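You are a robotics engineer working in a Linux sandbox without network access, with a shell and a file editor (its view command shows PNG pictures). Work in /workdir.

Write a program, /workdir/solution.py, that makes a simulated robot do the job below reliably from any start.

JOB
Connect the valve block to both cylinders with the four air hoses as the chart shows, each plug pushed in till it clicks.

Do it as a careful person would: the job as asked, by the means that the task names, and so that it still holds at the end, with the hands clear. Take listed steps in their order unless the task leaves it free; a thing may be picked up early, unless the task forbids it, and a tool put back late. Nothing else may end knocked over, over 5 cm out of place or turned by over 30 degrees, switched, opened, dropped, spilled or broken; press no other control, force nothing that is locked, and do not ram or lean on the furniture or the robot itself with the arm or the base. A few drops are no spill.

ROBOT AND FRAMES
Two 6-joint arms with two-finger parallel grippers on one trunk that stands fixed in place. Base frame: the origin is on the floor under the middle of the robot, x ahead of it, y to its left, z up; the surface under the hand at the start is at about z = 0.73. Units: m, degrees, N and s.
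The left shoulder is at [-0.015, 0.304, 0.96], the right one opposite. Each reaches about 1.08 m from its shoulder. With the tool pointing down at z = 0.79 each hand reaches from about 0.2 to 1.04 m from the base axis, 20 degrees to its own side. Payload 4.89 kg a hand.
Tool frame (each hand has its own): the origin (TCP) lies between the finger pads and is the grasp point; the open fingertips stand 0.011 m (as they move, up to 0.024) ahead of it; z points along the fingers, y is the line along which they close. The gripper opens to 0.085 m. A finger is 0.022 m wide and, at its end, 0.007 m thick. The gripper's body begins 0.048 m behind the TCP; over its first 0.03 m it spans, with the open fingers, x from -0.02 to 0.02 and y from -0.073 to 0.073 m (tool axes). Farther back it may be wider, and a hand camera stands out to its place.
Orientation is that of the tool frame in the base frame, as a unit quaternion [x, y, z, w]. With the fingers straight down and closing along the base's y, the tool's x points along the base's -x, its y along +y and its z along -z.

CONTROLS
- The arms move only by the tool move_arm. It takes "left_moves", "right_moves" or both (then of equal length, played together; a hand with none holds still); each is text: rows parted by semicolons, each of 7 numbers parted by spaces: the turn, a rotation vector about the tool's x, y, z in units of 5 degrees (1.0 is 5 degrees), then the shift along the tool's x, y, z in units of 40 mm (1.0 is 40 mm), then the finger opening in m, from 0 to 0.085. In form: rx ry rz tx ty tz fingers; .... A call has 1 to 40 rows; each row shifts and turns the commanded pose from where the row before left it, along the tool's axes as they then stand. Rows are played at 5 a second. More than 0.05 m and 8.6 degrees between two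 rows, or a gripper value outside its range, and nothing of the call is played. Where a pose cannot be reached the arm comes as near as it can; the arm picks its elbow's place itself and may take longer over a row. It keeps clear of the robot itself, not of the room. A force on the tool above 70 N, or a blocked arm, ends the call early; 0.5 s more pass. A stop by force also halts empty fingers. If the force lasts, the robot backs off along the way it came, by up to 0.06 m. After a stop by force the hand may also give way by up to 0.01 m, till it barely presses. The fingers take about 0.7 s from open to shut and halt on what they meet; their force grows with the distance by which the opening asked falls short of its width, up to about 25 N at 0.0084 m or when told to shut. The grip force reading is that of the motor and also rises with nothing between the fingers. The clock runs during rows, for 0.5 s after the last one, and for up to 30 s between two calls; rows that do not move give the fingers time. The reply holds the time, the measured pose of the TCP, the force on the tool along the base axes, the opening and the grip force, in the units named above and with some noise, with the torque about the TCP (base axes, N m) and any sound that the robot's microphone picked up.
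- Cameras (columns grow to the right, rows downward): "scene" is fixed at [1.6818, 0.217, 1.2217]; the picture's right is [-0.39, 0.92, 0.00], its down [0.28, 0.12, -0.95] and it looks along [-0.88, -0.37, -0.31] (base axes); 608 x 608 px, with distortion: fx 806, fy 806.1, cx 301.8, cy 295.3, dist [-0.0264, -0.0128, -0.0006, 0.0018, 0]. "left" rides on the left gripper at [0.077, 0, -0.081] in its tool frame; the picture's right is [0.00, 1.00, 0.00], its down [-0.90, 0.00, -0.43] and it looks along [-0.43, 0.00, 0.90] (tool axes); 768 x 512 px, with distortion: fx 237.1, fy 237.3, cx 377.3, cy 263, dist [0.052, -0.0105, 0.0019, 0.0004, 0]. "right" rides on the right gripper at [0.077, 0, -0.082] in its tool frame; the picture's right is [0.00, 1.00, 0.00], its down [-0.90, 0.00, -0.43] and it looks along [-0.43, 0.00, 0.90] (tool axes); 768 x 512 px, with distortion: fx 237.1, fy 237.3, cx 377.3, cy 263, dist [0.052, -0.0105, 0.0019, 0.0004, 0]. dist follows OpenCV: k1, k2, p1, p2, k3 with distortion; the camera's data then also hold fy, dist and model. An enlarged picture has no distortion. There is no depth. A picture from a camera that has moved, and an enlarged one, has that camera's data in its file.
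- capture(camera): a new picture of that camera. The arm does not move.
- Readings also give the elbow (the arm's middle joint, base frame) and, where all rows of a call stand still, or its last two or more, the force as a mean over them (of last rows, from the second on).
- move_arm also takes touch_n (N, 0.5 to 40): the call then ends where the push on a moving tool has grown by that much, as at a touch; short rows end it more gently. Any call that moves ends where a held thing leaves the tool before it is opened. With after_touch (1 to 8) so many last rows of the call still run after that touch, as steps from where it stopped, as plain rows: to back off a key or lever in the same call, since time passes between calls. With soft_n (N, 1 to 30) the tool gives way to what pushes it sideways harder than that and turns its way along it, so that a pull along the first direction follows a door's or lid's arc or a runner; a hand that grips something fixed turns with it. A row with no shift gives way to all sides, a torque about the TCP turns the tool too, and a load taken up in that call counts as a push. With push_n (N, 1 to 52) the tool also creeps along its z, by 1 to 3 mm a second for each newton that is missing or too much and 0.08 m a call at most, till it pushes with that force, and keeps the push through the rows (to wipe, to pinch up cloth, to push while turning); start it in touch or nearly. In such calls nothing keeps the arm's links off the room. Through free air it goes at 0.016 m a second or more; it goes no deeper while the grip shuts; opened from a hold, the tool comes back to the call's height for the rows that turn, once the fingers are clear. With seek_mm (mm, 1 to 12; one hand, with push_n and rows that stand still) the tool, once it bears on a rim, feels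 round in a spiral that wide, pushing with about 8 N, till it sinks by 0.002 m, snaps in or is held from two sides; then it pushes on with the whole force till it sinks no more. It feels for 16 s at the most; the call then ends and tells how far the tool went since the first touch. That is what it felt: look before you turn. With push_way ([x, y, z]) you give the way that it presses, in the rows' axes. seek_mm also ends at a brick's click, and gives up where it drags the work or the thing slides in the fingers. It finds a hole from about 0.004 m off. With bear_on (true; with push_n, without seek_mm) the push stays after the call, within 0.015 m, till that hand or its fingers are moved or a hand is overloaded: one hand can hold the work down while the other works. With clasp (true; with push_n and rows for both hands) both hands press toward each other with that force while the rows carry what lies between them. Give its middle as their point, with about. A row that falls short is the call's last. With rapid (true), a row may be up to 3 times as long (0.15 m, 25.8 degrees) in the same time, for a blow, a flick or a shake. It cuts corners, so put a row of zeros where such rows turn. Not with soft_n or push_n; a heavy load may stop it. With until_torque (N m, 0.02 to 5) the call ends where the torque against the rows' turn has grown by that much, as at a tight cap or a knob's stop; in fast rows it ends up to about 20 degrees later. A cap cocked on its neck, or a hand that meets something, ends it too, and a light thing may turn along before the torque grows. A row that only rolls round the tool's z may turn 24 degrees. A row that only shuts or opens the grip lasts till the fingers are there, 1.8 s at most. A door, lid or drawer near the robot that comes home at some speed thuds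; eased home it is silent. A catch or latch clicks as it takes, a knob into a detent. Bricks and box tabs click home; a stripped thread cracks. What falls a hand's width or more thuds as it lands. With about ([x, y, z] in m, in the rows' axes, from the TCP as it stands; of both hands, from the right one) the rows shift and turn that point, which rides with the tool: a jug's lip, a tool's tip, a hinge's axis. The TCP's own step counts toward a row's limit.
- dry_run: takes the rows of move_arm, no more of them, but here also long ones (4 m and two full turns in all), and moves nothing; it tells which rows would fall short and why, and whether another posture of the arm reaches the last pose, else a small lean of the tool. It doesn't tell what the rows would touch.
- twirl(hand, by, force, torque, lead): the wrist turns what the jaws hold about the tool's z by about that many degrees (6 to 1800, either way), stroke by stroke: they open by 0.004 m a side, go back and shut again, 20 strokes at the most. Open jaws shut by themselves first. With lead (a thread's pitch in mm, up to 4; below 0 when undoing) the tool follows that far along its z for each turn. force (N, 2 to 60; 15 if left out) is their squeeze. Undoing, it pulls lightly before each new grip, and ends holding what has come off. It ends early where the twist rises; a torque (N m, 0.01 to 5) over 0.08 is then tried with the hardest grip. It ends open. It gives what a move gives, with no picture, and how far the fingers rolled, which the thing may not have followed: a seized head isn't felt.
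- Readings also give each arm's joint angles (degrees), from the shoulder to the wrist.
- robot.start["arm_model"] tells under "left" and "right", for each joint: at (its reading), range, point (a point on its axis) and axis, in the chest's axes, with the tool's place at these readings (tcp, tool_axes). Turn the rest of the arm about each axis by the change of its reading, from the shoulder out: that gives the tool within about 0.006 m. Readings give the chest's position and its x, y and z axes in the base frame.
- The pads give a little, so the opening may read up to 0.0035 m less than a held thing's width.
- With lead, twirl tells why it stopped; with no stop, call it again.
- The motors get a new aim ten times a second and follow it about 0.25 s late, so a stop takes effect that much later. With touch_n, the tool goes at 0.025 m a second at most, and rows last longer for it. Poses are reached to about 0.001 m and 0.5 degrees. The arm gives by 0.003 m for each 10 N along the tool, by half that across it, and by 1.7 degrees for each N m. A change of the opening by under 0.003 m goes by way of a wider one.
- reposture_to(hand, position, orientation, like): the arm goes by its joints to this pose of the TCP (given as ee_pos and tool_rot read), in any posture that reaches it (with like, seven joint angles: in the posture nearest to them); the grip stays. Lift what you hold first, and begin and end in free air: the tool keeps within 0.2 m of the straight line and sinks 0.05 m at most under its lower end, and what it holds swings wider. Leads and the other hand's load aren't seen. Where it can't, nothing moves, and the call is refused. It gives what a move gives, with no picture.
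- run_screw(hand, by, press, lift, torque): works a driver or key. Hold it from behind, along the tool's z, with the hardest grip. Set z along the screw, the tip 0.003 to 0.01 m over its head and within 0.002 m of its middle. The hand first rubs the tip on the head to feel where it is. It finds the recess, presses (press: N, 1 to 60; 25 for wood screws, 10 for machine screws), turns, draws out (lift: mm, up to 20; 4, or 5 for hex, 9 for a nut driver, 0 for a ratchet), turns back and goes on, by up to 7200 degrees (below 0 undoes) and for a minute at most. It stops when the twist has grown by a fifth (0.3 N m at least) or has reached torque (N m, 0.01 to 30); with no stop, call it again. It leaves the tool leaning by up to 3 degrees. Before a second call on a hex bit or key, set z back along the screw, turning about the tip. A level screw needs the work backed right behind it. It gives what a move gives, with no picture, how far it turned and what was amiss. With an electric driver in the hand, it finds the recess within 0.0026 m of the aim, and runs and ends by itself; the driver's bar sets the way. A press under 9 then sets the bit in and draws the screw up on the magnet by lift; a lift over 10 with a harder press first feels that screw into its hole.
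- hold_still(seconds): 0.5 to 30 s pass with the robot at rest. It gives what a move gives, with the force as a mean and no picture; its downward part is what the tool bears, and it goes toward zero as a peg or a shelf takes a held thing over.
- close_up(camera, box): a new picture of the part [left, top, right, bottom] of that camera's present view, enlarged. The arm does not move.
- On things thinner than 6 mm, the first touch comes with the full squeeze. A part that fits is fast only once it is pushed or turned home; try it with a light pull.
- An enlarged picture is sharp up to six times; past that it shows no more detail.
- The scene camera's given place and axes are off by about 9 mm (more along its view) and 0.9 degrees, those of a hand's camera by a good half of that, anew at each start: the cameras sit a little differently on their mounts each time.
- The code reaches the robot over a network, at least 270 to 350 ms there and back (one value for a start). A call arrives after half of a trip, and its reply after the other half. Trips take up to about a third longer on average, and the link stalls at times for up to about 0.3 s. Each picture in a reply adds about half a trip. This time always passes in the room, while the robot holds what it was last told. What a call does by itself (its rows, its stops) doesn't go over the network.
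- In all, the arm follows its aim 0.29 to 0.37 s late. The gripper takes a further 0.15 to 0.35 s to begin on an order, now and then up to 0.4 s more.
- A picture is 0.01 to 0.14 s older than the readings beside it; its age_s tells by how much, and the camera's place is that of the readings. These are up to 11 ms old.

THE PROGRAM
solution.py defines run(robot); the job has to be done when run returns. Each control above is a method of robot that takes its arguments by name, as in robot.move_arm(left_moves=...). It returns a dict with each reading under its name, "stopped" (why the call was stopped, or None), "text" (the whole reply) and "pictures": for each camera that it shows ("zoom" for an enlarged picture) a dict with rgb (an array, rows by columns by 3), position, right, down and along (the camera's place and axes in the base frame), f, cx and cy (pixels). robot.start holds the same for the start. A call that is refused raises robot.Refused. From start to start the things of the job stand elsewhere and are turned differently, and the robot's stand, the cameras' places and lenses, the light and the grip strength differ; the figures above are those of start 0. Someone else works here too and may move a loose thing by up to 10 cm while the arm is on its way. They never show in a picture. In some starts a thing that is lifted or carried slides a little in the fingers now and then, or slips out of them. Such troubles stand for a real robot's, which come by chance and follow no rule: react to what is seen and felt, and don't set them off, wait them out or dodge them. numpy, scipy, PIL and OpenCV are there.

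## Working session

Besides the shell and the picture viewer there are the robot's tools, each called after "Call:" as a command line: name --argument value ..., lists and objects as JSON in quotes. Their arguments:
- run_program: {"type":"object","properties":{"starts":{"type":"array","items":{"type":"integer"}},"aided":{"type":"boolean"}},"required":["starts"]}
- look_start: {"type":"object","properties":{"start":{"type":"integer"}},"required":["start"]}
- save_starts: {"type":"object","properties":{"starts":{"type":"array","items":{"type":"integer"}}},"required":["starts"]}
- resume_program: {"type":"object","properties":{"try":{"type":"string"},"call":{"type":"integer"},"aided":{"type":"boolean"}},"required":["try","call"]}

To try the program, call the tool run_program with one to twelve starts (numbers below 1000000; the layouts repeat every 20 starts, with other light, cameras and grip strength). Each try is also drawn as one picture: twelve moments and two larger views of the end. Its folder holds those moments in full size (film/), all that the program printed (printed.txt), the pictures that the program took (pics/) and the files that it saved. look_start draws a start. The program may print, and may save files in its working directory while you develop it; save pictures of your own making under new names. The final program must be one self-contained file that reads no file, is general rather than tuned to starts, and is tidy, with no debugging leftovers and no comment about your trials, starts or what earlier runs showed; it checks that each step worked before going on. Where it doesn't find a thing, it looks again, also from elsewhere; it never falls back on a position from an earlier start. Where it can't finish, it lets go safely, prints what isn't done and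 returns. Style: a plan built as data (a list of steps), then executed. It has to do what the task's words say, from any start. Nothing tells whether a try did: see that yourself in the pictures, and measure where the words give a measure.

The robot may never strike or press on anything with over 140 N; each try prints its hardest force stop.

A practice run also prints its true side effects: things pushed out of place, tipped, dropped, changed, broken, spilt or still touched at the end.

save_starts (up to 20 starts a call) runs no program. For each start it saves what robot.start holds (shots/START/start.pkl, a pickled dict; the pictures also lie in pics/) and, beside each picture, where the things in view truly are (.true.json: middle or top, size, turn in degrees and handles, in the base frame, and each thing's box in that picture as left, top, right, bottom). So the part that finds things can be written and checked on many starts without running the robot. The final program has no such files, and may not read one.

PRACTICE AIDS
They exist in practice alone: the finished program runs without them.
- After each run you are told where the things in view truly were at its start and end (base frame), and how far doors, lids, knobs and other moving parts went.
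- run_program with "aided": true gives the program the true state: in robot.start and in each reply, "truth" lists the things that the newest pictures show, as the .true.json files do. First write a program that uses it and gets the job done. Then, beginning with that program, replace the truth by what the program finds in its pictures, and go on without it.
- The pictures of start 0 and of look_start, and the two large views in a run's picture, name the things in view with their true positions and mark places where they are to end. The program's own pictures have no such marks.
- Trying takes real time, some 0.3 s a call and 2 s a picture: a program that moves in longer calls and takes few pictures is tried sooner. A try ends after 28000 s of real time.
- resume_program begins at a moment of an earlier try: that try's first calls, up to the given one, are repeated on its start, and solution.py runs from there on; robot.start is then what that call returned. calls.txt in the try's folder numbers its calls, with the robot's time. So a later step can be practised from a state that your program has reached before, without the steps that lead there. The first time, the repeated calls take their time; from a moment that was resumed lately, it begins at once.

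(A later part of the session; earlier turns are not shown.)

```bash
cd /workdir; sed -n 1,520p dev/main.py
```

```text
"""Connects a valve block to two cylinders with four air hoses.

One hand does the work. It takes a plug with the tool leaning 45 degrees to the plug's axis, so that
a quarter turn stands the plug upright, feels it into its port, pushes till it clicks and tries it
with a light pull. Lengths are in metres. The panel frame has its origin in the middle of the panel
at the height of the ports: u runs along the panel towards cylinder A/B, v to the front, z up.
"""
import itertools
from collections import namedtuple

import cv2
import numpy as np
from scipy.optimize import least_squares
from scipy.spatial.transform import Rotation

# The hose chart, rear hoses first, so that no finished hose stands in the way of the next.
CHART = (("red", "A", "1"), ("white", "C", "4"), ("blue", "B", "2"), ("yellow", "D", "3"))

# The parts, in the panel frame.
PORTS = {"A": (0.150, -0.0425), "B": (0.150, 0.0115), "C": (-0.150, -0.0425), "D": (-0.150, 0.0115),
         "1": (0.054, -0.0055), "2": (0.018, -0.0055), "3": (-0.018, -0.0055), "4": (-0.054, -0.0055)}
RING_DIAMETER = 0.0168
LABEL_OFFSET = 0.018
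BOARD_TOP = -0.044
SOLIDS = ((-1.0, 1.0, -0.3, 0.3, -0.2, -0.054),             # bench
          (-0.36, 0.36, -0.072, 0.188, -0.2, BOARD_TOP),    # board
          (-0.185, 0.185, -0.0675, 0.0675, -0.2, -0.037),   # base plate
          (-0.075, 0.075, -0.0235, 0.0265, -0.2, 0.0),      # valve block
          (-0.052, 0.052, -0.06, -0.02, -0.2, -0.008),      # solenoids
          (0.132, 0.168, -0.0605, 0.0345, -0.2, 0.0),       # cylinders
          (-0.168, -0.132, -0.0605, 0.0345, -0.2, 0.0),
          (0.141, 0.159, 0.03, 0.041, -0.2, -0.009),        # rod collars
          (-0.159, -0.141, 0.03, 0.041, -0.2, -0.009),
          (0.145, 0.155, 0.03, 0.066, -0.2, -0.013),        # rods
          (-0.155, -0.145, 0.03, 0.066, -0.2, -0.013))
BODY_RADIUS = 0.0073    # the plug's coloured body
BODY_HALF = 0.013
STEM = 0.013
TIP = BODY_HALF + STEM  # from the body's middle
BENCH_HEIGHT = 0.73     # a first guess; the survey measures the panel's height

UP = np.array([0.0, 0.0, 1.0])
CAMERA_IN_TOOL = np.array([0.077, 0.0, -0.081])
FINGER_AHEAD = 0.023    # fingertips ahead of the TCP at small openings
OPEN_TO_TAKE = 0.030
OPEN_TO_LEAVE = 0.023

# Places for the camera in the panel frame: with its heading, or with the point of the board it looks at.
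SURVEY_VIEWS = (((0.0, 0.13, 0.25), 0), ((-0.07, 0.08, 0.18), 60), ((0.0, 0.17, 0.11), 0),
                ((0.07, 0.09, 0.18), -60), ((0.0, 0.06, 0.18), 0), ((0.07, 0.16, 0.19), -25),
                ((-0.07, 0.16, 0.19), 25), ((0.0, 0.2, 0.2), 0))
SEARCH_VIEWS = (((0.09, 0.21, 0.21), (0.16, 0.09)), ((0.21, 0.14, 0.21), (0.17, 0.09)),
                ((0.02, 0.10, 0.25), (0.10, 0.05)), ((0.27, 0.24, 0.17), (0.25, 0.09)),
                ((0.15, 0.05, 0.26), (0.15, 0.0)), ((-0.10, 0.22, 0.22), (-0.05, 0.09)))

Pose = namedtuple("Pose", "p R")
Plug = namedtuple("Plug", "middle axis")    # the body's middle, and the direction of its stem
Outline = namedtuple("Outline", "eye basis distance support normal mask noise")


class Trouble(Exception):
    """A step did not work out."""


# ---------------------------------------------------------------- geometry

def unit(vector):
    return np.asarray(vector, float) / np.linalg.norm(vector)


def turned(axis, degrees):
    return Rotation.from_rotvec(unit(axis) * np.radians(degrees)).as_matrix()


def angle_between(a, b):
    return np.degrees(np.arccos(np.clip(unit(a) @ unit(b), -1.0, 1.0)))


def turn_size(a, b):
    return np.degrees(np.arccos(np.clip((np.trace(a.T @ b) - 1) / 2, -1.0, 1.0)))


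def frame(z, x):
    z = unit(z)
    x = unit(x - z * (x @ z))
    return np.column_stack([x, np.cross(z, x), z])


def leaning(ahead, above, degrees):
    """The tool points against `above`, leaning towards `ahead`, with its camera on that side."""
    a = np.radians(degrees)
    return frame(ahead * np.sin(a) - above * np.cos(a), ahead * np.cos(a) + above * np.sin(a))


def box_surface(x, y, z, step):
    axes = [np.linspace(lo, hi, max(2, int(np.ceil(abs(hi - lo) / step)) + 1)) for lo, hi in (x, y, z)]
    points = np.array(list(itertools.product(*axes)))
    return points[np.isclose(points[:, :, None], np.array([x, y, z])).any((1, 2))]


def gripper_points(opening):
    """Points on the outside of the gripper and its camera, in the tool frame."""
    h = opening / 2
    finger = np.vstack([box_surface((-0.011, 0.011), (h, h + 0.007), (-0.016, FINGER_AHEAD - 0.002), 0.005),
                        box_surface((-0.009, 0.009), (h, h + 0.007), (FINGER_AHEAD - 0.001, FINGER_AHEAD), 0.005),
                        box_surface((-0.008, 0.008), (h + 0.007, h + 0.0135), (-0.016, 0.017), 0.006),
                        box_surface((-0.014, 0.014), (h - 0.002, h + 0.027), (-0.04, -0.018), 0.01)])
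    return np.vstack([finger, finger * [1, -1, 1],
                      box_surface((-0.02, 0.02), (-0.055, 0.055), (-0.055, -0.04), 0.012),
                      box_surface((-0.02, 0.02), (-0.07, 0.07), (-0.09, -0.055), 0.014),
                      box_surface((-0.055, -0.03), (-0.02, 0.02), (-0.125, -0.085), 0.014),
                      box_surface((-0.036, 0.036), (-0.036, 0.036), (-0.19, -0.1), 0.025),
                      box_surface((0.066, 0.096), (-0.013, 0.013), (-0.118, -0.086), 0.012)])


class Panel:
    """Where the valve panel stands, and what must not be hit around it."""

    def __init__(self, origin, yaw):
        self.origin, self.yaw = np.array(origin, float), yaw
        self.axes = Rotation.from_rotvec(UP * yaw).as_matrix().T
        self.u, self.v = self.axes[:2]

    def at(self, u, v, z=0.0):
        return self.origin + np.array([u, v, z]) @ self.axes

    def local(self, points):
        return (points - self.origin) @ self.axes.T

    def port(self, name, z=0.0):
        return self.at(*PORTS[name], z)

    def to_boxes(self, points, boxes):
        """The least signed distance from the points to the boxes."""
        boxes = np.asarray(boxes)
        local = self.local(points)[:, None, :]
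        beyond = np.maximum(boxes[:, 0::2] - local, local - boxes[:, 1::2])
        return (np.linalg.norm(np.maximum(beyond, 0), axis=2) + np.minimum(beyond.max(2), 0)).min()

    def to_chart(self, points):
        """Distances to the leaning chart, taken as near as it can stand and as long as the bench."""
        local = self.local(points)
        return 0.94 * (local[:, 1] + 0.08 + 0.36 * np.clip(local[:, 2], 0.0, 0.3))


# ---------------------------------------------------------------- the arms

class Linkage:
    """The arm's geometry in its elbow-up posture."""

    ROLL_LIMIT = 171.0

    def __init__(self, start, hand):
        model = start["arm_model"][hand]
        chest = np.array(start["chest position"])
        point, axis = np.array(model["point"]) + chest, np.array(model["axis"])
        side = unit(axis[1])
        self.base = point[0]
        self.upper = np.linalg.norm(np.cross(point[3] - point[1], side))
        self.fore = np.linalg.norm(np.cross(point[4] - point[3], side))
        self.offset = (point[5] - self.base) @ side
        z = np.array(model["tool_axes"][2])
        self.wrist = (point[6] - point[5]) @ unit(np.cross(z, side))
        self.tool = (np.array(model["tcp"]) + chest - point[5]) @ z

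    def wrist_axes(self, p, z):
        """The wrist's point, the normal of the arm's plane and the axis of the last joint but one."""
        wrist = p - self.tool * z
        x, y = (wrist - self.base)[:2]
        heading = np.arctan2(y, x) - np.arcsin(np.clip(self.offset / np.hypot(x, y), -1.0, 1.0))
        side = np.array([-np.sin(heading), np.cos(heading), 0.0])
        return wrist, side, unit(np.cross(z, side))

    def roll(self, pose):
        _, _, across = self.wrist_axes(pose.p, pose.R[:, 2])
        return np.degrees(np.arctan2(across @ pose.R[:, 1], -across @ pose.R[:, 0]))

    def with_roll(self, p, z, roll):
        return turned(z, roll) @ frame(z, -self.wrist_axes(p, z)[2])

    def spheres(self, pose):
        """Spheres (x, y, z, radius) that cover the wrist and forearm, or None if out of reach."""
        wrist, side, across = self.wrist_axes(pose.p, pose.R[:, 2])
        second = wrist - self.wrist * across
        first = second - self.offset * side
        span = np.linalg.norm(first - self.base)
        if (not 0.2 < span < self.upper + self.fore - 0.008 or abs(pose.R[:, 2] @ side) > 0.92
                or abs(self.roll(pose)) > self.ROLL_LIMIT):
            return None
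        line = (first - self.base) / span
        along = (self.upper ** 2 - self.fore ** 2 + span ** 2) / (2 * span)
        elbow = self.base + along * line + np.sqrt(self.upper ** 2 - along ** 2) * np.cross(line, side)
        return np.array([[*wrist, 0.065], [*second, 0.065], [*first, 0.065],
                         [*(first + elbow) / 2, 0.05], [*elbow, 0.075]])

    def turning(self, start, goal):
        """The orientation as a function of progress from 0 to 1, turning the way the wrist can."""
        swing = Rotation.align_vectors(goal.R[:, 2], start.R[:, 2])[0].as_rotvec()
        rolls = self.roll(start), self.roll(goal)

        def orientation(s):
            z = Rotation.from_rotvec(swing * s).apply(start.R[:, 2])
            return self.with_roll(start.p + s * (goal.p - start.p), z, rolls[0] + s * (rolls[1] - rolls[0]))
        return orientation


class Arm:
    """Plays poses as rows and keeps track of the commanded pose."""

    def __init__(self, robot, hand):
        self.robot, self.hand = robot, hand
        self.linkage = Linkage(robot.start, hand)
        self.read(robot.start)
        self.aim = self.pose
        self.opening = 0.0 if self.reply[hand + "_finger_force"] > 5 else min(self.width, 0.085)

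    def read(self, reply):
        self.reply = reply
        self.pose = Pose(np.array(reply[self.hand + "_ee_pos"]),
                         Rotation.from_quat(reply[self.hand + "_tool_rot"]).as_matrix())
        self.width = reply[self.hand + "_grip_width"]
        self.force = np.array(reply.get(self.hand + "_mean force", reply[self.hand + "_contact_force"]))

    def play(self, rows, **options):
        text = "; ".join(" ".join(f"{x:.5f}" for x in (*row, self.opening)) for row in rows)
        self.read(self.robot.move_arm(**{self.hand + "_moves": text}, **options))
        if self.reply["stopped"] or "push_n" in options:
            self.aim = self.pose
        return self.reply

    def follow(self, poses, step=0.04, rest=0, **options):
        """Goes through the poses; returns why it stopped, or None."""
        rows, aims, last = [], [], self.aim
        for pose in poses:
            turn = Rotation.from_matrix(last.R.T @ pose.R).as_rotvec()
            shift = pose.p - last.p
            count = max(1, int(np.ceil(max(np.linalg.norm(shift) / step, np.degrees(np.linalg.norm(turn)) / 8.3))))
            for _ in range(count):
                rows.append([*np.degrees(turn / count) / 5, *(last.R.T @ shift) / count / 0.04])
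                last = Pose(last.p + shift / count, last.R @ Rotation.from_rotvec(turn / count).as_matrix())
                aims.append(last)
        rows += [[0] * 6] * rest
        aims += [last] * rest
        for i in range(0, len(rows), 40):
            self.aim = aims[i:i + 40][-1]
            if self.play(rows[i:i + 40], **options)["stopped"]:
                return self.reply["stopped"]
        miss = self.pose.p - self.aim.p
        if np.linalg.norm(miss) > 0.008 or turn_size(self.pose.R, self.aim.R) > 3:
            self.aim = self.pose
            return "the arm fell short"
        if np.linalg.norm(self.force) < 2.5:
            # Each pose is reached with a little scatter, so one reading corrects the aim only in part.
            slip = Rotation.from_matrix(self.aim.R.T @ self.pose.R).as_rotvec()
            self.aim = Pose(self.aim.p + 0.3 * miss, self.aim.R @ Rotation.from_rotvec(0.3 * slip).as_matrix())
        return None

    def shift(self, by, **options):
        return self.follow([Pose(self.aim.p + by, self.aim.R)], **options)

    def grip(self, opening):
        self.opening = opening
        self.play([[0] * 6])


# ---------------------------------------------------------------- pictures

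def project(picture, points):
    """Pixels of base-frame points; points out of the lens's field go far outside the picture."""
    rays = (np.atleast_2d(points) - picture["position"]) @ camera_axes(picture)
    depth = np.maximum(rays[..., 2], 1e-6)
    x, y = rays[..., 0] / depth, rays[..., 1] / depth
    r2 = np.minimum(x * x + y * y, 5.0)
    k1, k2, p1, p2, k3 = picture.get("dist", np.zeros(5))
    gain = 1 + r2 * (k1 + r2 * (k2 + r2 * k3))
    pixels = np.stack([picture["f"] * (x * gain + 2 * p1 * x * y + p2 * (r2 + 2 * x * x)) + picture["cx"],
                       picture.get("fy", picture["f"]) * (y * gain + 2 * p2 * x * y + p1 * (r2 + 2 * y * y))
                       + picture["cy"]], -1)
    pixels[r2 >= 5.0] = -1e4
    return pixels


def camera_axes(picture):
    return np.column_stack([picture["right"], picture["down"], picture["along"]])


def remounted(picture, error):
    """The picture with its camera turned by error[:3] and shifted by error[3:], in its own axes."""
    axes = camera_axes(picture)
    right, down, along = (axes @ Rotation.from_rotvec(error[:3]).as_matrix()).T
    return dict(picture, position=picture["position"] + axes @ error[3:], right=right, down=down, along=along)


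class Sheet:
    """A grid on a plane in the room, onto which pictures are redrawn."""

    def __init__(self, middle, across, down, half_size, cell):
        self.middle, self.across, self.down, self.cell = middle, across, down, cell
        self.centre = np.round(np.broadcast_to(half_size, 2) / cell).astype(int)

    def point(self, cells):
        offset = (np.asarray(cells, float) - self.centre) * self.cell
        return self.middle + offset[..., :1] * self.across + offset[..., 1:] * self.down

    def draw(self, picture):
        cells = np.stack(np.meshgrid(*(np.arange(2 * n + 1) for n in self.centre)), -1)
        pixels = project(picture, self.point(cells)).astype(np.float32)
        return cv2.remap(picture["rgb"].astype(np.float32), pixels, None, cv2.INTER_LINEAR)

    def disc(self, diameter):
        size = int(round(diameter / self.cell)) | 1
        return cv2.getStructuringElement(cv2.MORPH_ELLIPSE, (size, size))


def colour_mask(image, white, colour):
    r, g, b = np.moveaxis(cv2.GaussianBlur(image, (0, 0), 1.0) / white + 0.01, -1, 0)
    mask = {"red": lambda: (r > 1.25 * g) & (r > 1.2 * b) & (g < 1.35 * b) & (r > 0.12),
            "yellow": lambda: (b < 0.68 * g) & (r > 0.92 * g) & (r < 1.55 * g) & (g > 0.2),
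            "blue": lambda: (b > 1.55 * r) & (b > 1.27 * g) & (b > r + 0.14),
            "white": lambda: (b < 1.035 * g) & (b > 0.85 * g) & (r > 0.92 * g) & (r < 1.12 * g) & (g > 0.38)}[colour]()
    return mask.astype(np.uint8)


def greenness(picture, sheet):
    """How much greener than the picture as a whole each cell of the sheet is, from 0 to 1."""
    def tint(rgb):
        return np.log(rgb + 8.0) @ [-0.5, 1.0, -0.5]
    image = sheet.draw(picture)
    return np.clip((tint(image) - np.median(tint(picture["rgb"])) - 0.06) / 0.06, 0, 1) * image.any(-1)


def find_board(pictures):
    """A rough panel pose from the green board's shape, and the share of the board that is seen."""
    sheet = Sheet(np.array([0.6, 0.0, BENCH_HEIGHT + 0.01]), np.eye(3)[0], np.eye(3)[1], (1.0, 1.3), 0.008)
    green = np.mean([greenness(picture, sheet) for picture in pictures], 0).astype(np.float32)
    reach = 56
    offsets = np.stack(np.meshgrid(*[np.arange(-reach, reach + 1) * sheet.cell] * 2, [0.0]), -1)[:, :, 0]
    best = (-np.inf, None)
    for yaw in np.radians(np.arange(0, 360, 2)):
        u, v = np.moveaxis(Panel(np.zeros(3), yaw).local(offsets), -1, 0)[:2]
        board = (abs(u) < 0.36) & (abs(v - 0.058) < 0.13) & ~((abs(u) < 0.185) & (v < 0.0675))
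        around = (abs(u) < 0.39) & (abs(v - 0.058) < 0.16) & ~board
        shape = ((board - 1.5 * around) / board.sum()).astype(np.float32)
        _, score, _, corner = cv2.minMaxLoc(cv2.matchTemplate(green, shape, cv2.TM_CCORR))
        if score > best[0]:
            best = (score, Panel(sheet.point(np.add(corner, reach)) - BOARD_TOP * UP, yaw))
    return best[1], best[0]


def ring_centres(picture, sheet):
    """The middles of the ports' blue rings on a sheet that lies about in their plane."""
    image = cv2.GaussianBlur(sheet.draw(picture), (0, 0), 0.0003 / sheet.cell) + 1.0
    blueness = np.log(image[..., 2] / image[..., 0])
    centres = []
    for level in np.arange(0.3, 0.9, 0.1):
        contours, tree = cv2.findContours((blueness > level).astype(np.uint8), cv2.RETR_CCOMP, cv2.CHAIN_APPROX_NONE)
        for contour, links in zip(contours, tree[0] if contours else ()):
            if links[2] < 0 or len(contour) < 40:
                continue
            centre, size, _ = cv2.fitEllipse(contour)
            misfit = abs(np.array(size) * sheet.cell / RING_DIAMETER - 1).max()
            if misfit < 0.15 and abs(cv2.contourArea(contour) / (np.pi / 4 * np.prod(size)) - 1) < 0.04:
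                centres.append((misfit, sheet.point(centre)))
    chosen = []
    for _, centre in sorted(centres, key=lambda c: c[0]):
        if all(np.linalg.norm(centre - other) > 0.01 for other in chosen):
            chosen.append(centre)
    return chosen


def find_ports(picture, panel):
    """The pixels of the ports that match the panel's pattern near the expected pose, by name."""
    sheet = Sheet(panel.origin, panel.u, panel.v, (0.27, 0.16), 0.0004)
    rings = ring_centres(picture, sheet)
    seen = np.array([complex(*panel.local(ring)[:2]) for ring in rings])
    pattern = np.array([complex(*place) for place in PORTS.values()])
    best = {}
    for (a, b), (i, j) in itertools.product(itertools.combinations(pattern, 2),
                                            itertools.permutations(seen, 2)):
        scale = (i - j) / (a - b)
        if abs(abs(scale) - 1) < 0.12 and abs(np.angle(scale)) < 0.35:
            gaps = abs(((pattern - a) * scale + i)[:, None] - seen)
            match = {name: gap.argmin() for name, gap in zip(PORTS, gaps) if gap.min() < 0.004}
            best = max(best, match, key=len)
    return {name: project(picture, rings[i])[0] for name, i in best.items()} if len(best) >= 5 else {}


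def adjust(sightings, panel):
    """The camera's mounting error and the panel's pose that explain the ports seen in the pictures."""
    def residuals(x):
        trial = Panel(x[6:9], x[9])
        errors = [(project(remounted(picture, x[:6]), [trial.port(name) for name in ports])
                   - list(ports.values())).ravel() / 0.2 for picture, ports in sightings]
        return np.concatenate(errors + [x[:3] / 0.01, x[3:6] / 0.005])
    fit = least_squares(residuals, [0] * 6 + [*panel.origin, panel.yaw], x_scale=0.01, loss="soft_l1")
    return fit.x[:6], Panel(fit.x[6:9], fit.x[9]), 0.2 * np.sqrt(np.mean(fit.fun ** 2))


def label_white(picture, panel):
    """The colour of the white labels on the valve block."""
    patches = [Sheet(panel.port(name) + LABEL_OFFSET * panel.v, panel.u, panel.v, (0.006, 0.004), 0.0005)
               .draw(picture).reshape(-1, 3) for name in "1234"]
    colours = np.vstack(patches)
    return colours[colours.sum(1) >= np.percentile(colours.sum(1), 70)].mean(0)


def colour_spots(picture, panel, white, colour):
    """Rays to the patches of a colour that are thick enough to be a plug's body."""
    sheet = Sheet(panel.at(0, 0.1, BOARD_TOP + 0.01), panel.u, panel.v, (0.52, 0.23), 0.001)
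    mask = cv2.morphologyEx(colour_mask(sheet.draw(picture), white, colour), cv2.MORPH_OPEN, sheet.disc(0.009))
    _, _, stats, centres = cv2.connectedComponentsWithStats(mask)
    return [unit(sheet.point(centre) - picture["position"])
            for stat, centre in zip(stats[1:], centres[1:]) if 120 < stat[cv2.CC_STAT_AREA] < 2500]


def crossing(eye_a, ray_a, eye_b, ray_b):
    """The point where two rays pass each other, and how closely."""
    s, t = np.linalg.lstsq(np.column_stack([ray_a, -ray_b]), eye_b - eye_a, rcond=None)[0]
    a, b = eye_a + s * ray_a, eye_b + t * ray_b
    return (a + b) / 2, np.linalg.norm(a - b)


DIRECTIONS = np.array([[np.cos(a), np.sin(a)] for a in np.arange(32) * np.pi / 16])
OUTLINE_CELL, OUTLINE_HALF = 0.0002, 0.048
SHOULDERS = 0.0098      # outlines keep only what is wider than this


def body_outline(picture, white, colour, near):
    """The convex outline of the plug's body at that point, as its extent in each of DIRECTIONS."""
    eye = picture["position"]
    basis = frame(near - eye, picture["right"])
    distance = np.linalg.norm(near - eye)
    sheet = Sheet(near, basis[:, 0], basis[:, 1], OUTLINE_HALF, OUTLINE_CELL)
    mask = colour_mask(sheet.draw(picture), white, colour)
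    solid = cv2.morphologyEx(mask, cv2.MORPH_CLOSE, sheet.disc(0.0016))
    cv2.drawContours(solid, cv2.findContours(solid, cv2.RETR_EXTERNAL, cv2.CHAIN_APPROX_SIMPLE)[0], -1, 1, cv2.FILLED)
    count, labels, _, centres = cv2.connectedComponentsWithStats(
        cv2.morphologyEx(solid, cv2.MORPH_OPEN, sheet.disc(0.009)))
    gaps = np.linalg.norm(centres[1:] - sheet.centre, axis=1) * sheet.cell
    if count < 2 or gaps.min() > 0.02:
        return None
    core = np.argwhere(labels == gaps.argmin() + 1)[:, ::-1]
    cells = cv2.findNonZero(cv2.morphologyEx(solid, cv2.MORPH_OPEN, sheet.disc(0.0012)))[:, 0]
    axes = np.linalg.eigh(np.cov(core.T))[1]
    across, along = ((cells - core.mean(0)) @ axes).T * sheet.cell
    close = (abs(across) < 0.0105) & (abs(along) < 0.022)
    # The body is the run of slices that are wider than stem, ferrule and hose.
    slices = np.round(along[close] / 0.0004).astype(int) + 55
    left, right = np.full(111, 1.0), np.full(111, -1.0)
    np.minimum.at(left, slices, across[close])
    np.maximum.at(right, slices, across[close])
    wide = right - left > SHOULDERS
    runs = np.cumsum(~wide)
    if not wide[55]:
        return None
    body = np.flatnonzero(wide & (runs == runs[55]))
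    hull = (cv2.convexHull(cells[close][np.isin(slices, body)])[:, 0] - sheet.centre) * sheet.cell
    mask[cv2.dilate((labels == gaps.argmin() + 1).astype(np.uint8), sheet.disc(0.004)) > 0] = 0
    # Its long edges give a plane through the eye that holds the plug's axis.
    waist = body[len(body) // 5:len(body) - len(body) // 5]
    if len(waist) < 12:
        return None
    slope, offset = np.polyfit((waist - 55) * 0.0004, (left + right)[waist] / 2, 1)
    ends = sheet.point(core.mean(0) + np.array([[offset + slope * t, t] for t in (-0.01, 0.01)]) @ axes.T / sheet.cell)
    noise = 0.00015 + 0.3 * distance / picture["f"]
    sureness = np.clip((len(body) * 0.0004 - 0.018) / 0.004, 0, 1) * 0.016 / noise
    return Outline(eye, basis, distance, (hull @ DIRECTIONS.T).max(0), sureness * unit(np.cross(*(ends - eye))),
                   mask, noise)


def on_outline(outline, points):
    rays = (points - outline.eye) @ outline.basis
    return rays[:, :2] / rays[:, 2:] * outline.distance


def outline_misfit(plug, outline, radius=BODY_RADIUS):
    """By how much the plug's body would stand out beyond the outline, in each direction."""
    basis = frame(plug.axis, outline.basis[:, 2] + 0.01 * outline.basis[:, 0])
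    rim = radius * DIRECTIONS[abs(DIRECTIONS[:, 1]) * BODY_RADIUS > SHOULDERS / 2] @ basis[:, :2].T
    body = np.vstack([plug.middle + rim + end * plug.axis for end in (-BODY_HALF, BODY_HALF)])
    return (on_outline(outline, body) @ DIRECTIONS.T).max(0) - outline.support


def fit_body(outlines, guess):
    """The plug that best explains the outlines, and the worst outline's misfit."""
    basis = frame(guess.axis, np.array([0.31, 0.53, 0.79]))

    def plug(x):
        return Plug(guess.middle + x[:3], unit(basis @ [x[3], x[4], 1.0]))

    def residuals(x):
        # Each outline may lie a little aside, show the eight-sided body at another width, and be blurred.
        parts = []
        for outline, slack in zip(outlines, x[5:].reshape(-1, 4)):
            misfit = (outline_misfit(plug(x), outline, BODY_RADIUS + 0.0003 * slack[2])
                      + 0.003 * outline.distance * (DIRECTIONS @ slack[:2]) + outline.noise * slack[3])
            parts += [0.25 * np.arcsinh(misfit / outline.noise), slack, [np.arcsinh(outline.normal @ plug(x).axis)]]
        return np.concatenate(parts)
    fit = least_squares(residuals, np.zeros(5 + 4 * len(outlines)), max_nfev=30,
                        x_scale=[0.001] * 3 + [0.1] * 2 + [1.0] * 4 * len(outlines))
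    shape, slack = np.split(abs(fit.fun).reshape(len(outlines), -1), [len(DIRECTIONS)], axis=1)
    return plug(fit.x), max(max(np.sinh(4 * errors).mean() * o.noise, 0.001 * o.distance * np.hypot(*aside[:2]))
                            for o, errors, aside in zip(outlines, shape, slack))


def hose_seen(plug, outlines):
    """How much of the plug's colour lies behind it, where its hose should be."""
    amount = 0.0
    for outline in outlines:
        ends = on_outline(outline, plug.middle - np.outer([0.028, 0.040], plug.axis)) + OUTLINE_HALF
        band = np.zeros_like(outline.mask)
        cv2.line(band, *map(tuple, np.round(ends / OUTLINE_CELL).astype(int).tolist()), 1, int(0.008 / OUTLINE_CELL))
        amount += (band & outline.mask).sum() / max(band.sum(), 1)
    return amount / len(outlines)


def fit_plug(outlines, near):
    """A plug of unknown direction at that point, with its misfit."""
    starts = [Plug(near, unit([np.cos(a), np.sin(a), z])) for a, z in ((0, 0), (1.05, 0), (2.1, 0), (0, 3))]
    plug, misfit = min((fit_body(outlines, start) for start in starts), key=lambda fit: fit[1])
```

```bash
cd /workdir; sed -n 520,880p dev/main.py
```

```text
    plug, misfit = min((fit_body(outlines, start) for start in starts), key=lambda fit: fit[1])
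    return max(plug, Plug(plug.middle, -plug.axis), key=lambda p: hose_seen(p, outlines)), misfit


# ---------------------------------------------------------------- the job

Grasp = namedtuple("Grasp", "pose above")    # `above` is the direction from which the fingers come


class Job:
    TRIES = 6

    def __init__(self, robot):
        self.robot = robot
        self.arms = [Arm(robot, hand) for hand in ("left", "right")]
        self.arm = None             # the arm that works
        self.panel = None
        self.mount = np.zeros(6)    # its camera's mounting error
        self.white = None
        self.seated = {}            # port: colour
        self.shapes = {}

    # ------------------------------------------------------------ keeping clear

    def obstacles(self, with_hoses):
        boxes = list(SOLIDS)
        for name in self.seated:
            u, v = PORTS[name]
            boxes.append((u - 0.0075, u + 0.0075, v - 0.0075, v + 0.0075, 0.0, 0.036))
        for _, *ends in CHART:
            if with_hoses and all(end in self.seated for end in ends):
                (u0, u1), (v0, v1) = np.sort([PORTS[end] for end in ends], 0).T
                boxes.append((u0, u1, v0, v1, 0.0, 0.125))
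        return boxes

    def clearance(self, pose, opening, boxes, held=None):
        """The least gap between the arm and the room; minus infinity if the pose is out of reach."""
        spheres = self.arm.linkage.spheres(pose)
        if spheres is None:
            return -np.inf
        if opening not in self.shapes:
            self.shapes[opening] = gripper_points(max(opening, 0.014))
        points = self.shapes[opening]
        if held:
            points = np.vstack([points, held.middle + TIP * held.axis])
        points = pose.p + points @ pose.R.T
        return min(self.panel.to_boxes(points, boxes), self.panel.to_chart(points).min(),
                   (self.panel.to_chart(spheres[:, :3]) - spheres[:, 3]).min(),
                   (self.panel.local(spheres[:, :3])[:, 2] - BOARD_TOP - spheres[:, 3]).min())

    def route(self, start, goal, opening, held=None):
        """Poses along the lowest free way from start to goal, or None."""
        boxes = self.obstacles(with_hoses=held is None)
        about = held.middle if held else np.zeros(3)
        ends = [pose.p + pose.R @ about for pose in (start, goal)]
        margin = min(0.012, *(self.clearance(pose, opening, boxes, held) - 0.002 for pose in (start, goal)))
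        orientation = self.arm.linkage.turning(start, goal)
        samples = [orientation(s) for s in np.linspace(0, 1, 9)]
        turn = 8 * max(turn_size(a, b) for a, b in zip(samples, samples[1:]))
        for rise, forward in sorted(itertools.product(np.arange(0, 0.25, 0.03), (0, 0.05, 0.1, -0.05)),
                                    key=lambda way: way[0] + 1.5 * abs(way[1])):
            level = min(end[2] for end in ends) + rise
            corners = [end + UP * max(level - end[2], 0) + forward * self.panel.v for end in ends]
            knots = list(zip([ends[0], *corners, ends[1]], (0, 0, 1, 1)))
            poses = []
            for (a, s0), (b, s1) in zip(knots, knots[1:]):
                count = int(np.ceil(max(np.linalg.norm(b - a) / 0.03, (s1 - s0) * turn / 8) - 1e-6))
                for t in np.arange(1, count + 1) / max(count, 1):
                    R = orientation(s0 + t * (s1 - s0))
                    poses.append(Pose(a + t * (b - a) - R @ about, R))
            if all(self.clearance(pose, opening, boxes, held) > max(margin, -0.05) for pose in poses):
                return poses or [goal]
        return None

    def travel(self, goal, held=None):
        poses = self.route(self.arm.aim, goal, self.arm.opening, held)
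        if poses is None:
            raise Trouble("no free way for the arm")
        stopped = self.arm.follow(poses)
        if stopped:
            raise Trouble(stopped)

    # ------------------------------------------------------------ looking

    def picture(self):
        return remounted(self.robot.capture(camera=self.arm.hand)["pictures"][self.arm.hand], self.mount)

    def close_up(self, point):
        """An enlarged picture of what surrounds that point."""
        camera = self.robot.start["pictures"][self.arm.hand]
        origin = self.start_pose
        carry = self.arm.pose.R @ origin.R.T
        right, down, along = (carry @ camera_axes(camera)).T
        view = remounted(dict(camera, position=self.arm.pose.p + carry @ (camera["position"] - origin.p),
                              right=right, down=down, along=along), self.mount)
        pixel = project(view, point)[0]
        size = np.array(camera["rgb"].shape[1::-1])
        half = np.clip(0.042 * view["f"] / ((point - view["position"]) @ view["along"]), 43, 120) * np.array([1.5, 1])
        pixel = np.clip(pixel, half, size - half)
        box = [int(x) for x in (*(pixel - half), *(pixel + half))]
        return remounted(self.robot.close_up(camera=self.arm.hand, box=box)["pictures"]["zoom"], self.mount)

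    def viewpoint(self, eye, target, heading=0):
        """A free pose that puts the camera at the eye with the target in clear view, or None."""
        boxes = self.obstacles(with_hoses=True)
        choices = itertools.product((0, 25, -25, 50, -50), (0, 15, -15, 30, -30), (10, 24, 0))
        for turn, swing, dip in sorted(choices, key=lambda c: 0.5 * abs(c[0]) + abs(c[1]) + abs(c[2] - 10)):
            R = (frame(target - eye, turned(UP, heading + turn) @ self.panel.v)
                 @ Rotation.from_euler("XY", [swing, dip], degrees=True).as_matrix())
            pose = Pose(eye - R @ CAMERA_IN_TOOL, R)
            if self.clearance(pose, self.arm.opening, boxes) > 0.012:
                return pose
        return None

    def visit(self, eye, target, heading=0):
        """Takes the camera to the eye; returns whether there was a free way."""
        pose = self.viewpoint(eye, target, heading)
        if pose is None or self.route(self.arm.aim, pose, self.arm.opening) is None:
            return False
        self.travel(pose)
        return True

    def loose_plugs(self, colour, first, second):
        """The plugs of that colour that two pictures show outside the ports, with their outlines."""
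        decoys = [self.panel.port(name, BODY_HALF) for name in self.seated]
        if colour in ("blue", "white"):
            offset = LABEL_OFFSET * self.panel.v * (colour == "white")
            decoys += [self.panel.port(name) + offset for name in PORTS]
        found = []
        for a, b in itertools.product(*(colour_spots(p, self.panel, self.white, colour) for p in (first, second))):
            point, gap = crossing(first["position"], a, second["position"], b)
            if (gap > 0.005 or not BOARD_TOP - 0.012 < self.panel.local(point)[2] < 0.1
                    or self.panel.to_chart(point[None])[0] < -0.03
                    or any(np.linalg.norm(point - decoy) < 0.007 for decoy in decoys)):
                continue
            outlines = [body_outline(p, self.white, colour, point) for p in (first, second)]
            if None not in outlines:
                plug, misfit = fit_plug(outlines, point)
                if misfit < 0.0018 and hose_seen(plug, outlines) > 0.32:
                    found.append((plug, outlines))
        return found

    def search(self, colour, port):
        """Yields the loose plugs of that colour, looking from one place after another."""
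        side = np.sign(PORTS[port][0])
        pictures = []
        for (u, v, z), (to_u, to_v) in SEARCH_VIEWS:
            if not self.visit(self.panel.at(side * u, v, z), self.panel.at(side * to_u, to_v, BOARD_TOP)):
                continue
            latest = self.picture()
            for earlier in pictures[::-1]:
                found = self.loose_plugs(colour, earlier, latest)
                yield from sorted(found, key=lambda f: -side * self.panel.local(f[0].middle)[0])
            pictures.append(latest)

    def go_beside(self, plug, last_eye):
        """Takes the camera round the plug's axis from its last place, to see how steeply the plug lies."""
        across = frame(UP, np.cross(UP, plug.axis) + 0.05 * self.panel.v)[:, 0]
        sides = sorted((across, -across), key=lambda side: -side @ self.panel.v)
        before = np.cross(plug.axis, last_eye - plug.middle)
        for slant, distance, side in itertools.product((1.0, 0.5, 0.0), (0.2, 0.25, 0.3), sides):
            direction = unit(UP + slant * side)
            if (angle_between(np.cross(plug.axis, direction), before) > 25
                    and self.visit(plug.middle + distance * direction, plug.middle)):
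                return

    def look_again(self, colour, plug, outlines):
        """Adds a close look from where the hand is now; returns the plug and all its outlines."""
        outline = body_outline(self.close_up(plug.middle), self.white, colour, plug.middle)
        if outline is None:
            raise Trouble("the plug is no longer where it was")
        outlines = outlines + [outline]
        plug, misfit = fit_plug(outlines, plug.middle)
        if misfit > 0.002:
            raise Trouble("the plug has moved")
        return plug, outlines

    # ------------------------------------------------------------ handling a plug

    @staticmethod
    def in_hand(pose, plug):
        """The plug in the tool frame, once the pads have drawn it into their middle plane."""
        return Plug(pose.R.T @ (plug.middle - pose.p) * [1, 0, 1], unit(pose.R.T @ plug.axis * [1, 0, 1]))

    def over_port(self, port, held, heading, height):
        """The pose that holds the plug upright with its tip at that height over the port."""
        lean = angle_between(held.axis, UP) * np.sign(held.axis[0])
        R = leaning(turned(UP, heading) @ self.panel.v, UP, -lean)
        return Pose(self.panel.port(port, height) - R @ (held.middle + TIP * held.axis), R)

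    def port_heading(self, port, held):
        """From which side the hand can push the plug home, in degrees from the front; or None."""
        boxes = self.obstacles(with_hoses=False)
        for heading in (0, 15, -15, 30, -30, 50, -50):
            if all(self.clearance(self.over_port(port, held, heading, height), OPEN_TO_LEAVE, boxes) > 0.002
                   for height in (-STEM + 0.003, 0.025)):
                return heading
        return None

    def plan_grasp(self, plug, port):
        """The plainest grasp that is in reach, hits nothing and lets the plug go into the port."""
        boxes = self.obstacles(with_hoses=False)
        top = frame(plug.axis, UP + 0.05 * self.panel.v)[:, 0]
        level = np.hypot(*plug.axis[:2])
        choices = itertools.product((45, 52, 39, 32, 60, 25), range(-176, 180, 8), (0, 6, -6, 12, -12, 18, -18))
        for lean, roll, skew in sorted(choices, key=lambda c: abs(c[0] - 45) + (0.1 + level) * abs(c[1])
                                       + 0.6 * abs(c[2])):
            above = turned(plug.axis, roll) @ top
            if above[2] < -0.1:
                continue
            ahead = turned(above, skew) @ plug.axis
            R = leaning(ahead, above, lean)
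            # The pads' front corners stay behind the body's face, the lower ones reach past its axis.
            front, lower = (R @ [x, 0, FINGER_AHEAD] for x in (0.011, -0.011))
            for depth in (0.0085, 0.0075, 0.0065, 0.0055, 0.0045):
                pose = Pose(plug.middle + ahead * (BODY_HALF - 0.0045 - front @ ahead)
                            - above * (depth + lower @ above), R)
                gap = self.clearance(pose, OPEN_TO_TAKE, boxes)
                if gap > 0.0008 or gap < -0.004:
                    break
            if (gap > 0.0008 and all(self.clearance(Pose(pose.p + above * k, R), OPEN_TO_TAKE, boxes) > 0.002
                                     for k in (0.012, 0.024, 0.036))
                    and self.port_heading(port, self.in_hand(pose, plug)) is not None):
                return Grasp(pose, above)
        return None

    def take(self, colour, port):
        """Finds a loose plug of that colour and lifts it; returns it in the tool frame."""
        arm = self.arm
        arm.opening = OPEN_TO_TAKE
        for plug, outlines in self.search(colour, port):
            try:
                plug, outlines = self.look_again(colour, plug, outlines)
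                self.go_beside(plug, outlines[-1].eye)
                plug, outlines = self.look_again(colour, plug, outlines)
            except Trouble:
                continue
            if self.plan_grasp(plug, port):
                break
        else:
            raise Trouble(f"no {colour} plug can be seen and reached")
        for _ in range(2):
            grasp = self.plan_grasp(plug, port)
            if grasp is None:
                raise Trouble("the plug cannot be reached")
            ready = Pose(grasp.pose.p + 0.03 * grasp.above, grasp.pose.R)
            if np.linalg.norm(ready.p - arm.aim.p) < 0.008 and turn_size(ready.R, arm.aim.R) < 10:
                break
            self.travel(ready)
            plug, outlines = self.look_again(colour, plug, outlines)
        grasp = self.plan_grasp(plug, port) or grasp
        arm.follow([Pose(grasp.pose.p + k * grasp.above, grasp.pose.R) for k in (0.018, 0.0)], step=0.006, touch_n=8)
        if np.linalg.norm(arm.pose.p - grasp.pose.p) > 0.003:
            raise Trouble("the fingers met something on their way to the plug")
        arm.grip(0.0)
        held = self.in_hand(arm.pose, plug)
        self.check_grip()
        arm.shift(0.035 * grasp.above, step=0.015)
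        self.check_grip()
        return held

    def check_grip(self):
        if not 0.0115 < self.arm.width < 0.0175:
            raise Trouble("the fingers do not hold the plug")

    def measure_held(self, colour, held):
        self.close_up(self.arm.pose.p + self.arm.pose.R @ held.middle)
        return held

    def is_latched(self):
        """Tries the plug with a light pull."""
        self.arm.shift(0.0035 * UP, rest=3)
        return self.arm.force[2] < -3.5

    def push_in(self, colour, port, held):
        arm = self.arm
        heading = self.port_heading(port, held)
        self.travel(self.over_port(port, held, heading, 0.025), held)
        self.check_grip()
        held = self.measure_held(colour, held)
        arm.follow([self.over_port(port, held, heading, 0.004)], step=0.01)
        reply = arm.play([[0] * 6] * 5, push_n=24, seek_mm=7, push_way=list(arm.pose.R.T @ -UP))
        clicked = "snap" in str(reply.get("heard"))
        self.check_grip()
        if not (self.is_latched() and clicked):
            raise Trouble("the plug did not click")

    def let_go(self):
        """Opens the fingers and draws them back."""
        arm = self.arm
        arm.grip(max(OPEN_TO_LEAVE, min(arm.width + 0.006, 0.085)))
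        arm.shift(0.035 * unit(UP * 0.3 - arm.aim.R[:, 2]), step=0.015)

    # ------------------------------------------------------------ the steps of the plan

    def find_kit(self):
        self.panel, share = find_board(list(self.robot.start["pictures"].values()))
        if share < 0.2:
            raise Trouble("the hose kit is not in sight")

    def choose_arm(self):
        """The arm with the shorter reach to the board's far end works; the other one draws back."""
        ends = np.array([self.panel.at(u, 0.13) for u in (-0.32, 0.32)])
        self.arm, idle = sorted(self.arms, key=lambda arm: np.linalg.norm(ends - arm.linkage.base, axis=1).max())
        self.start_pose = self.arm.pose
        heading = np.clip(np.arctan(self.panel.u[1] / self.panel.u[0]), -0.9, 0.9)
        place = idle.linkage.base + [0.36 * np.cos(heading), 0.36 * np.sin(heading), 0.19]
        stopped = idle.follow([Pose(place, idle.aim.R)])
        if stopped:
            raise Trouble(stopped)

    def survey(self):
        """Measures the panel's pose and the camera's mounting from several sides."""
        self.arm.opening = 0.06
        sightings = []
        for eye, heading in SURVEY_VIEWS:
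            if not self.visit(self.panel.at(*eye), self.panel.origin, heading):
                continue
            picture = self.robot.capture(camera=self.arm.hand)["pictures"][self.arm.hand]
            ports = find_ports(remounted(picture, self.mount), self.panel)
            if ports:
                sightings.append((picture, ports))
                self.mount, self.panel, misfit = adjust(sightings, self.panel)
                if len(sightings) >= 5 and misfit < 0.5:
                    self.white = np.median([label_white(remounted(p, self.mount), self.panel)
                                            for p, _ in sightings], 0)
                    return
        raise Trouble("the valve panel could not be measured")

    def connect(self, colour, port):
        for _ in range(self.TRIES):
            try:
                self.push_in(colour, port, self.take(colour, port))
                self.seated[port] = colour
                return
            except (Trouble, self.robot.Refused) as trouble:
                print(f"{colour} plug for port {port}: {trouble}")
            finally:
                if self.arm.opening == 0.0:
                    self.let_go()
        raise Trouble(f"the {colour} hose could not be plugged into port {port}")

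    def withdraw(self):
        self.visit(self.panel.at(0.0, 0.26, 0.22), self.panel.origin)


def make_plan():
    plan = [("find_kit",), ("choose_arm",), ("survey",)]
    plan += [("connect", colour, port) for colour, *ports in CHART for port in ports]
    return plan + [("withdraw",)]


def run(robot):
    job = Job(robot)
    for name, *arguments in make_plan():
        try:
            getattr(job, name)(*arguments)
        except (Trouble, robot.Refused) as trouble:
            print(f"Not done: {trouble}")
            return
```

```bash
cd /workdir; cat dev/harness.py; cat dev/ov.py; cat dev/t_plan.py; ls runs; ls runs/014_start8 | head; nproc
```

```text
# ================= practice harness (not part of the final program)
import time as _time
np.set_printoptions(precision=1, suppress=True, linewidth=200)
_LOG = open("log.txt", "w")
def log(*a):
    print(*a, file=_LOG, flush=True)
class Spy:
    def __init__(s, robot):
        s.r = robot; s.Refused = robot.Refused; s.start = robot.start; s.truth = robot.start.get("truth"); s.n = 0; s.t = 0; s.last = {}; s.colour = "-"
    def __getattr__(s, name):
        def call(**k):
            rep = getattr(s.r, name)(**k); s.n += 1; s.t = rep.get("time", s.t)
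            if rep.get("truth"):
                s.truth = rep["truth"]
                for t in s.truth:
                    if "centre" in t and "plug" not in t["name"] and "nut" not in t["name"] and not t["name"].startswith(s.colour):
                        c = np.array(t["centre"]); o = s.last.get(t["name"], c)
                        if np.linalg.norm(c - o) > 0.008: log("   #%d MOVED" % s.n, t["name"], (c - o) * 1000)
                    if "centre" in t: s.last[t["name"]] = np.array(t["centre"])
            if rep.get("stopped") or rep.get("heard") or "push_n" in k:
                h = "left" if "left_moves" in k else "right"
                log("   #%d" % s.n, name, {a: b for a, b in k.items() if "moves" not in a and a != "push_way"}, str(rep.get("stopped"))[:-45].split("hand): ")[-1][:70], "heard:", rep.get("heard"),
                    [b for a, b in rep.items() if "since" in a], "F", rep.get(h + "_contact_force"))
            return rep
        return call
    def plugs(s, col):
        if not s.truth: return []
        P = [np.array(t["centre"]) for t in s.truth if t["name"] == col + " hose plug"]
        T = [t.get("tilt") for t in s.truth if t["name"] == col + " hose plug"]
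        H = [np.array(k) for t in s.truth if t["name"] == col + " air hose" for k in t.get("corners", [])]
        out = []
        for p, t in zip(P, T):
            a = unit(p - min(H, key=lambda h: np.linalg.norm(h - p))) if H else UP
            out.append((Plug(p - 0.0037 * a, a), t))
        return out
def _cmp(job, col, plug):
    P = job.panel; txt = "%s ax%s" % (P.local(plug.middle) * 1000, (P.axes @ plug.axis * 100).round().astype(int))
    T = job.robot.plugs(col)
    if T:
        t, tilt = min(T, key=lambda t: np.linalg.norm(t[0].middle - plug.middle))
        txt += " err%s ang %.0f tilt %.0f/%s" % (P.axes @ (plug.middle - t.middle) * 1000, angle_between(plug.axis, t.axis), 90 - abs(90 - angle_between(plug.axis, UP)), tilt)
    return txt
def _wrap(name, after):
    f = getattr(Job, name)
    def g(self, *a, **k):
        if name == "take": self.robot.colour = a[0]
        try:
            r = f(self, *a, **k)
        except Trouble as e:
            if name in ("take", "push_in", "look_again"): log("  #%d TROUBLE in" % self.robot.n, name, e)
            raise
        after(self, r, *a); return r
    setattr(Job, name, g)
def _held(j, h):
    return Plug(j.arm.pose.p + j.arm.pose.R @ h.middle, j.arm.pose.R @ h.axis)
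_wrap("survey", lambda j, r: log("survey", j.arm.hand, "mount", np.degrees(j.mount[:3]) * 10, j.mount[3:] * 1000, "origin", j.panel.origin * 1000, "yaw %.1f" % np.degrees(j.panel.yaw), "white", j.white))
_wrap("loose_plugs", lambda j, r, c, *a: log("  #%d loose" % j.robot.n, c, [str(j.panel.local(p.middle).round(3) * 1000) for p, _ in r]))
_wrap("look_again", lambda j, r, c, *a: log("  #%d look" % j.robot.n, _cmp(j, c, r[0]), "misfit %.1f hose %.2f" % (1000 * fit_body(r[1], r[0])[1], hose_seen(r[0], r[1]))))
_wrap("take", lambda j, r, c, p: log("  #%d took" % j.robot.n, r.middle * 1000, "lean %.1f" % angle_between(r.axis, UP), "w %.4f" % j.arm.width))
_wrap("measure_held", lambda j, r, c, h: log("  #%d held" % j.robot.n, _cmp(j, c, _held(j, r)), "w %.4f" % j.arm.width))
_wrap("is_latched", lambda j, r, *a: log("  #%d latched" % j.robot.n, r, j.arm.force))
_wrap("push_in", lambda j, r, *a: None)
_wrap("connect", lambda j, r, c, p: log("#%d t=%.0f DONE" % (j.robot.n, j.robot.t), c, p))
_run = run
def run(robot):
    t = _time.time(); spy = Spy(robot)
    _run(spy)
    print("calls", spy.n, "sim %.0f s" % spy.t, "real %.0f s" % (_time.time() - t))
import sys,re; sys.path.insert(0,'dev')
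from main import *; from util import load
np.set_printoptions(precision=2,suppress=True,linewidth=160)
def setup(run):
    l=[x for x in open(run+'/log.txt') if x.startswith('survey')][0]
    A=[np.array(x.split(),float) for x in re.findall(r'\[([^\]]*)\]',l)]
    mount=np.r_[np.radians(A[0]/10),A[1]/1000]; P=Panel(A[2]/1000,np.radians(float(re.search(r'yaw (\S+)',l)[1])))
    return mount,P,A[3]
def path(run,n):
    import glob
    calls=[int(l.split()[0]) for l in open(run+'/calls.txt') if l.split()[-1] in('capture','close_up')]
    files=[f for f in sorted(glob.glob(run+'/pics/*.png'),key=lambda f:int(f.split('/')[-1].split('_')[0])) if '/000_' not in f]
    return files[calls.index(n)-len(calls)]
def pic(run,n,mount): return remounted(load(path(run,n)),mount)
def draw(p,o,plug,k=1):
    near=o.eye+o.basis[:,2]*o.distance
    sh=Sheet(near,o.basis[:,0],o.basis[:,1],OUTLINE_HALF,OUTLINE_CELL); im=np.ascontiguousarray(sh.draw(p)[:,:,::-1].astype(np.uint8))
    im=np.ascontiguousarray(np.vstack([im[90:-90,90:-90],im[90:-90,90:-90]*o.mask[90:-90,90:-90,None]]))
    def poly(sup,col):
        pts=[np.linalg.solve(DIRECTIONS[[i,(i+1)%32]],sup[[i,(i+1)%32]]) for i in range(32)]
        cv2.polylines(im,[np.round(((np.array(pts)+OUTLINE_HALF)/OUTLINE_CELL-90)).astype(np.int32)],True,col,1)
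    poly(o.support,(0,255,0)); poly(o.support+outline_misfit(plug,o),(255,0,255)); return im
if __name__=='__main__':
    run=sys.argv[1]; col=sys.argv[2]; mount,P,white=setup(run); pt=P.at(*np.array(sys.argv[3].split(','),float)/1000)
    pics=[pic(run,int(n),mount) for n in sys.argv[4:]]
    O=[body_outline(p,white,col,pt) for p in pics]
    plug,m=fit_plug([o for o in O if o],pt); print(P.local(plug.middle)*1000,P.axes@plug.axis,m)
    cv2.imwrite(sys.argv[0].replace('ov.py','o.png'),np.hstack([draw(p,o,plug) for p,o in zip(pics,O) if o]))
import sys,time; sys.path.insert(0,'dev')
import main; from main import *; from kin import layout,Kin,IDX
np.set_printoptions(precision=2,suppress=True,linewidth=160)
class Fake:
    class Refused(Exception): pass
    def __init__(s,d):
        s.start=d; s.st=dict(d); s.K={h:Kin(d,h) for h in ('left','right')}; s.q={h:s.K[h].at.copy() for h in s.K}; s.rows=0; s.bad=[]; s.tag=''; s.minlim=999
    def move_arm(s,**k):
        h='left' if 'left_moves' in k else 'right'
        p=np.array(s.st[h+'_ee_pos']); R=Rotation.from_quat(s.st[h+'_tool_rot']).as_matrix()
        for r in k[h+'_moves'].split(';'):
            r=np.array(r.split(),float); s.rows+=1
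            assert np.linalg.norm(r[:3])*5<8.6 and np.linalg.norm(r[3:6])*.04<.05
            p=p+R@r[3:6]*.04; R=R@Rotation.from_rotvec(np.radians(r[:3]*5)).as_matrix()
            q=s.K[h].follow(p,R,s.q[h])
            if q is None: s.bad.append((s.tag,'ik')); continue
            if np.abs(q-s.q[h]).max()>0.45: s.bad.append((s.tag,'jump'))
            s.q[h]=q; m=np.degrees(np.minimum(q-s.K[h].lim[:,0],s.K[h].lim[:,1]-q)); s.minlim=min(s.minlim,m.min())
            if m.min()<0: s.bad.append((s.tag,'lim%d'%m.argmin()))
        s.st.update({h+'_ee_pos':p,h+'_tool_rot':Rotation.from_matrix(R).as_quat(),h+'_grip_width':max(r[6],.0145),'stopped':None,'heard':'snap'})
        return dict(s.st)
for s in map(int,sys.argv[1:] or range(20)):
    d,c,u,v,T=layout(s); rb=Fake(d); t=time.time(); j=Job(rb); j.find_kit(); j.panel=P=Panel(c+[0,0,.784],np.arctan2(u[1],u[0]))
    out=[]
    try:
        j.choose_arm(); j.arm.opening=.06; n=''
        for eye,h in SURVEY_VIEWS: n+='01'[j.visit(P.at(*eye),P.origin,h)]
        for sd in (1,-1):
            n+=' '
            for (a,b,z),(e,f) in SEARCH_VIEWS: n+='01'[j.visit(P.at(sd*a,b,z),P.at(sd*e,f,BOARD_TOP))]
        out.append(n)
        j.picture=lambda:None; j.measure_held=lambda c,h:h; j.is_latched=lambda:True; j.look_again=lambda c,p,o:(p,o)
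        pg=j.plan_grasp
        for col,*ports in CHART:
            for k,port in enumerate(ports):
                rb.tag=port; sd=np.sign(PORTS[port][0]); vv=.106 if col in('red','white') else .151
                pl=Plug(P.at(sd*(.3125,.0485)[k],vv,-.037),P.u*sd*(1,-1)[k])
                j.loose_plugs=lambda *a:[(pl,[])]
                g=pg(pl,port); held=j.in_hand(g.pose,pl) if g else None
                out.append('%s:%s'%(port,'%.0f/%.0f/%.0f/%s'%(angle_between(g.pose.R[:,2],-g.above),angle_between(g.above,UP),90-angle_between(g.pose.R[:,1],pl.axis),j.port_heading(port,held)) if g else None))
                j.TRIES=1; j.connect(col,port)
        j.withdraw()
    except Trouble as e: out.append('TROUBLE %s'%e)
    print(s,j.arm.hand,*out,'rows',rb.rows,'lim %.0f'%rb.minlim,sorted(set(rb.bad)),'%.0fs'%(time.time()-t))
002_start1
003_start0
003_start1
004_start0
004_start1
005_start1
006_start1
007_start1
008_start1
009_start1
011_start0
011_start1
012_start0
012_start1
013_start0
013_start2
013_start3
013_start4
014_start10
014_start11
014_start12
014_start5
014_start6
014_start7
014_start8
014_start9
calls.txt
film
film.png
log.txt
pics
printed.txt
solution.py
2
```

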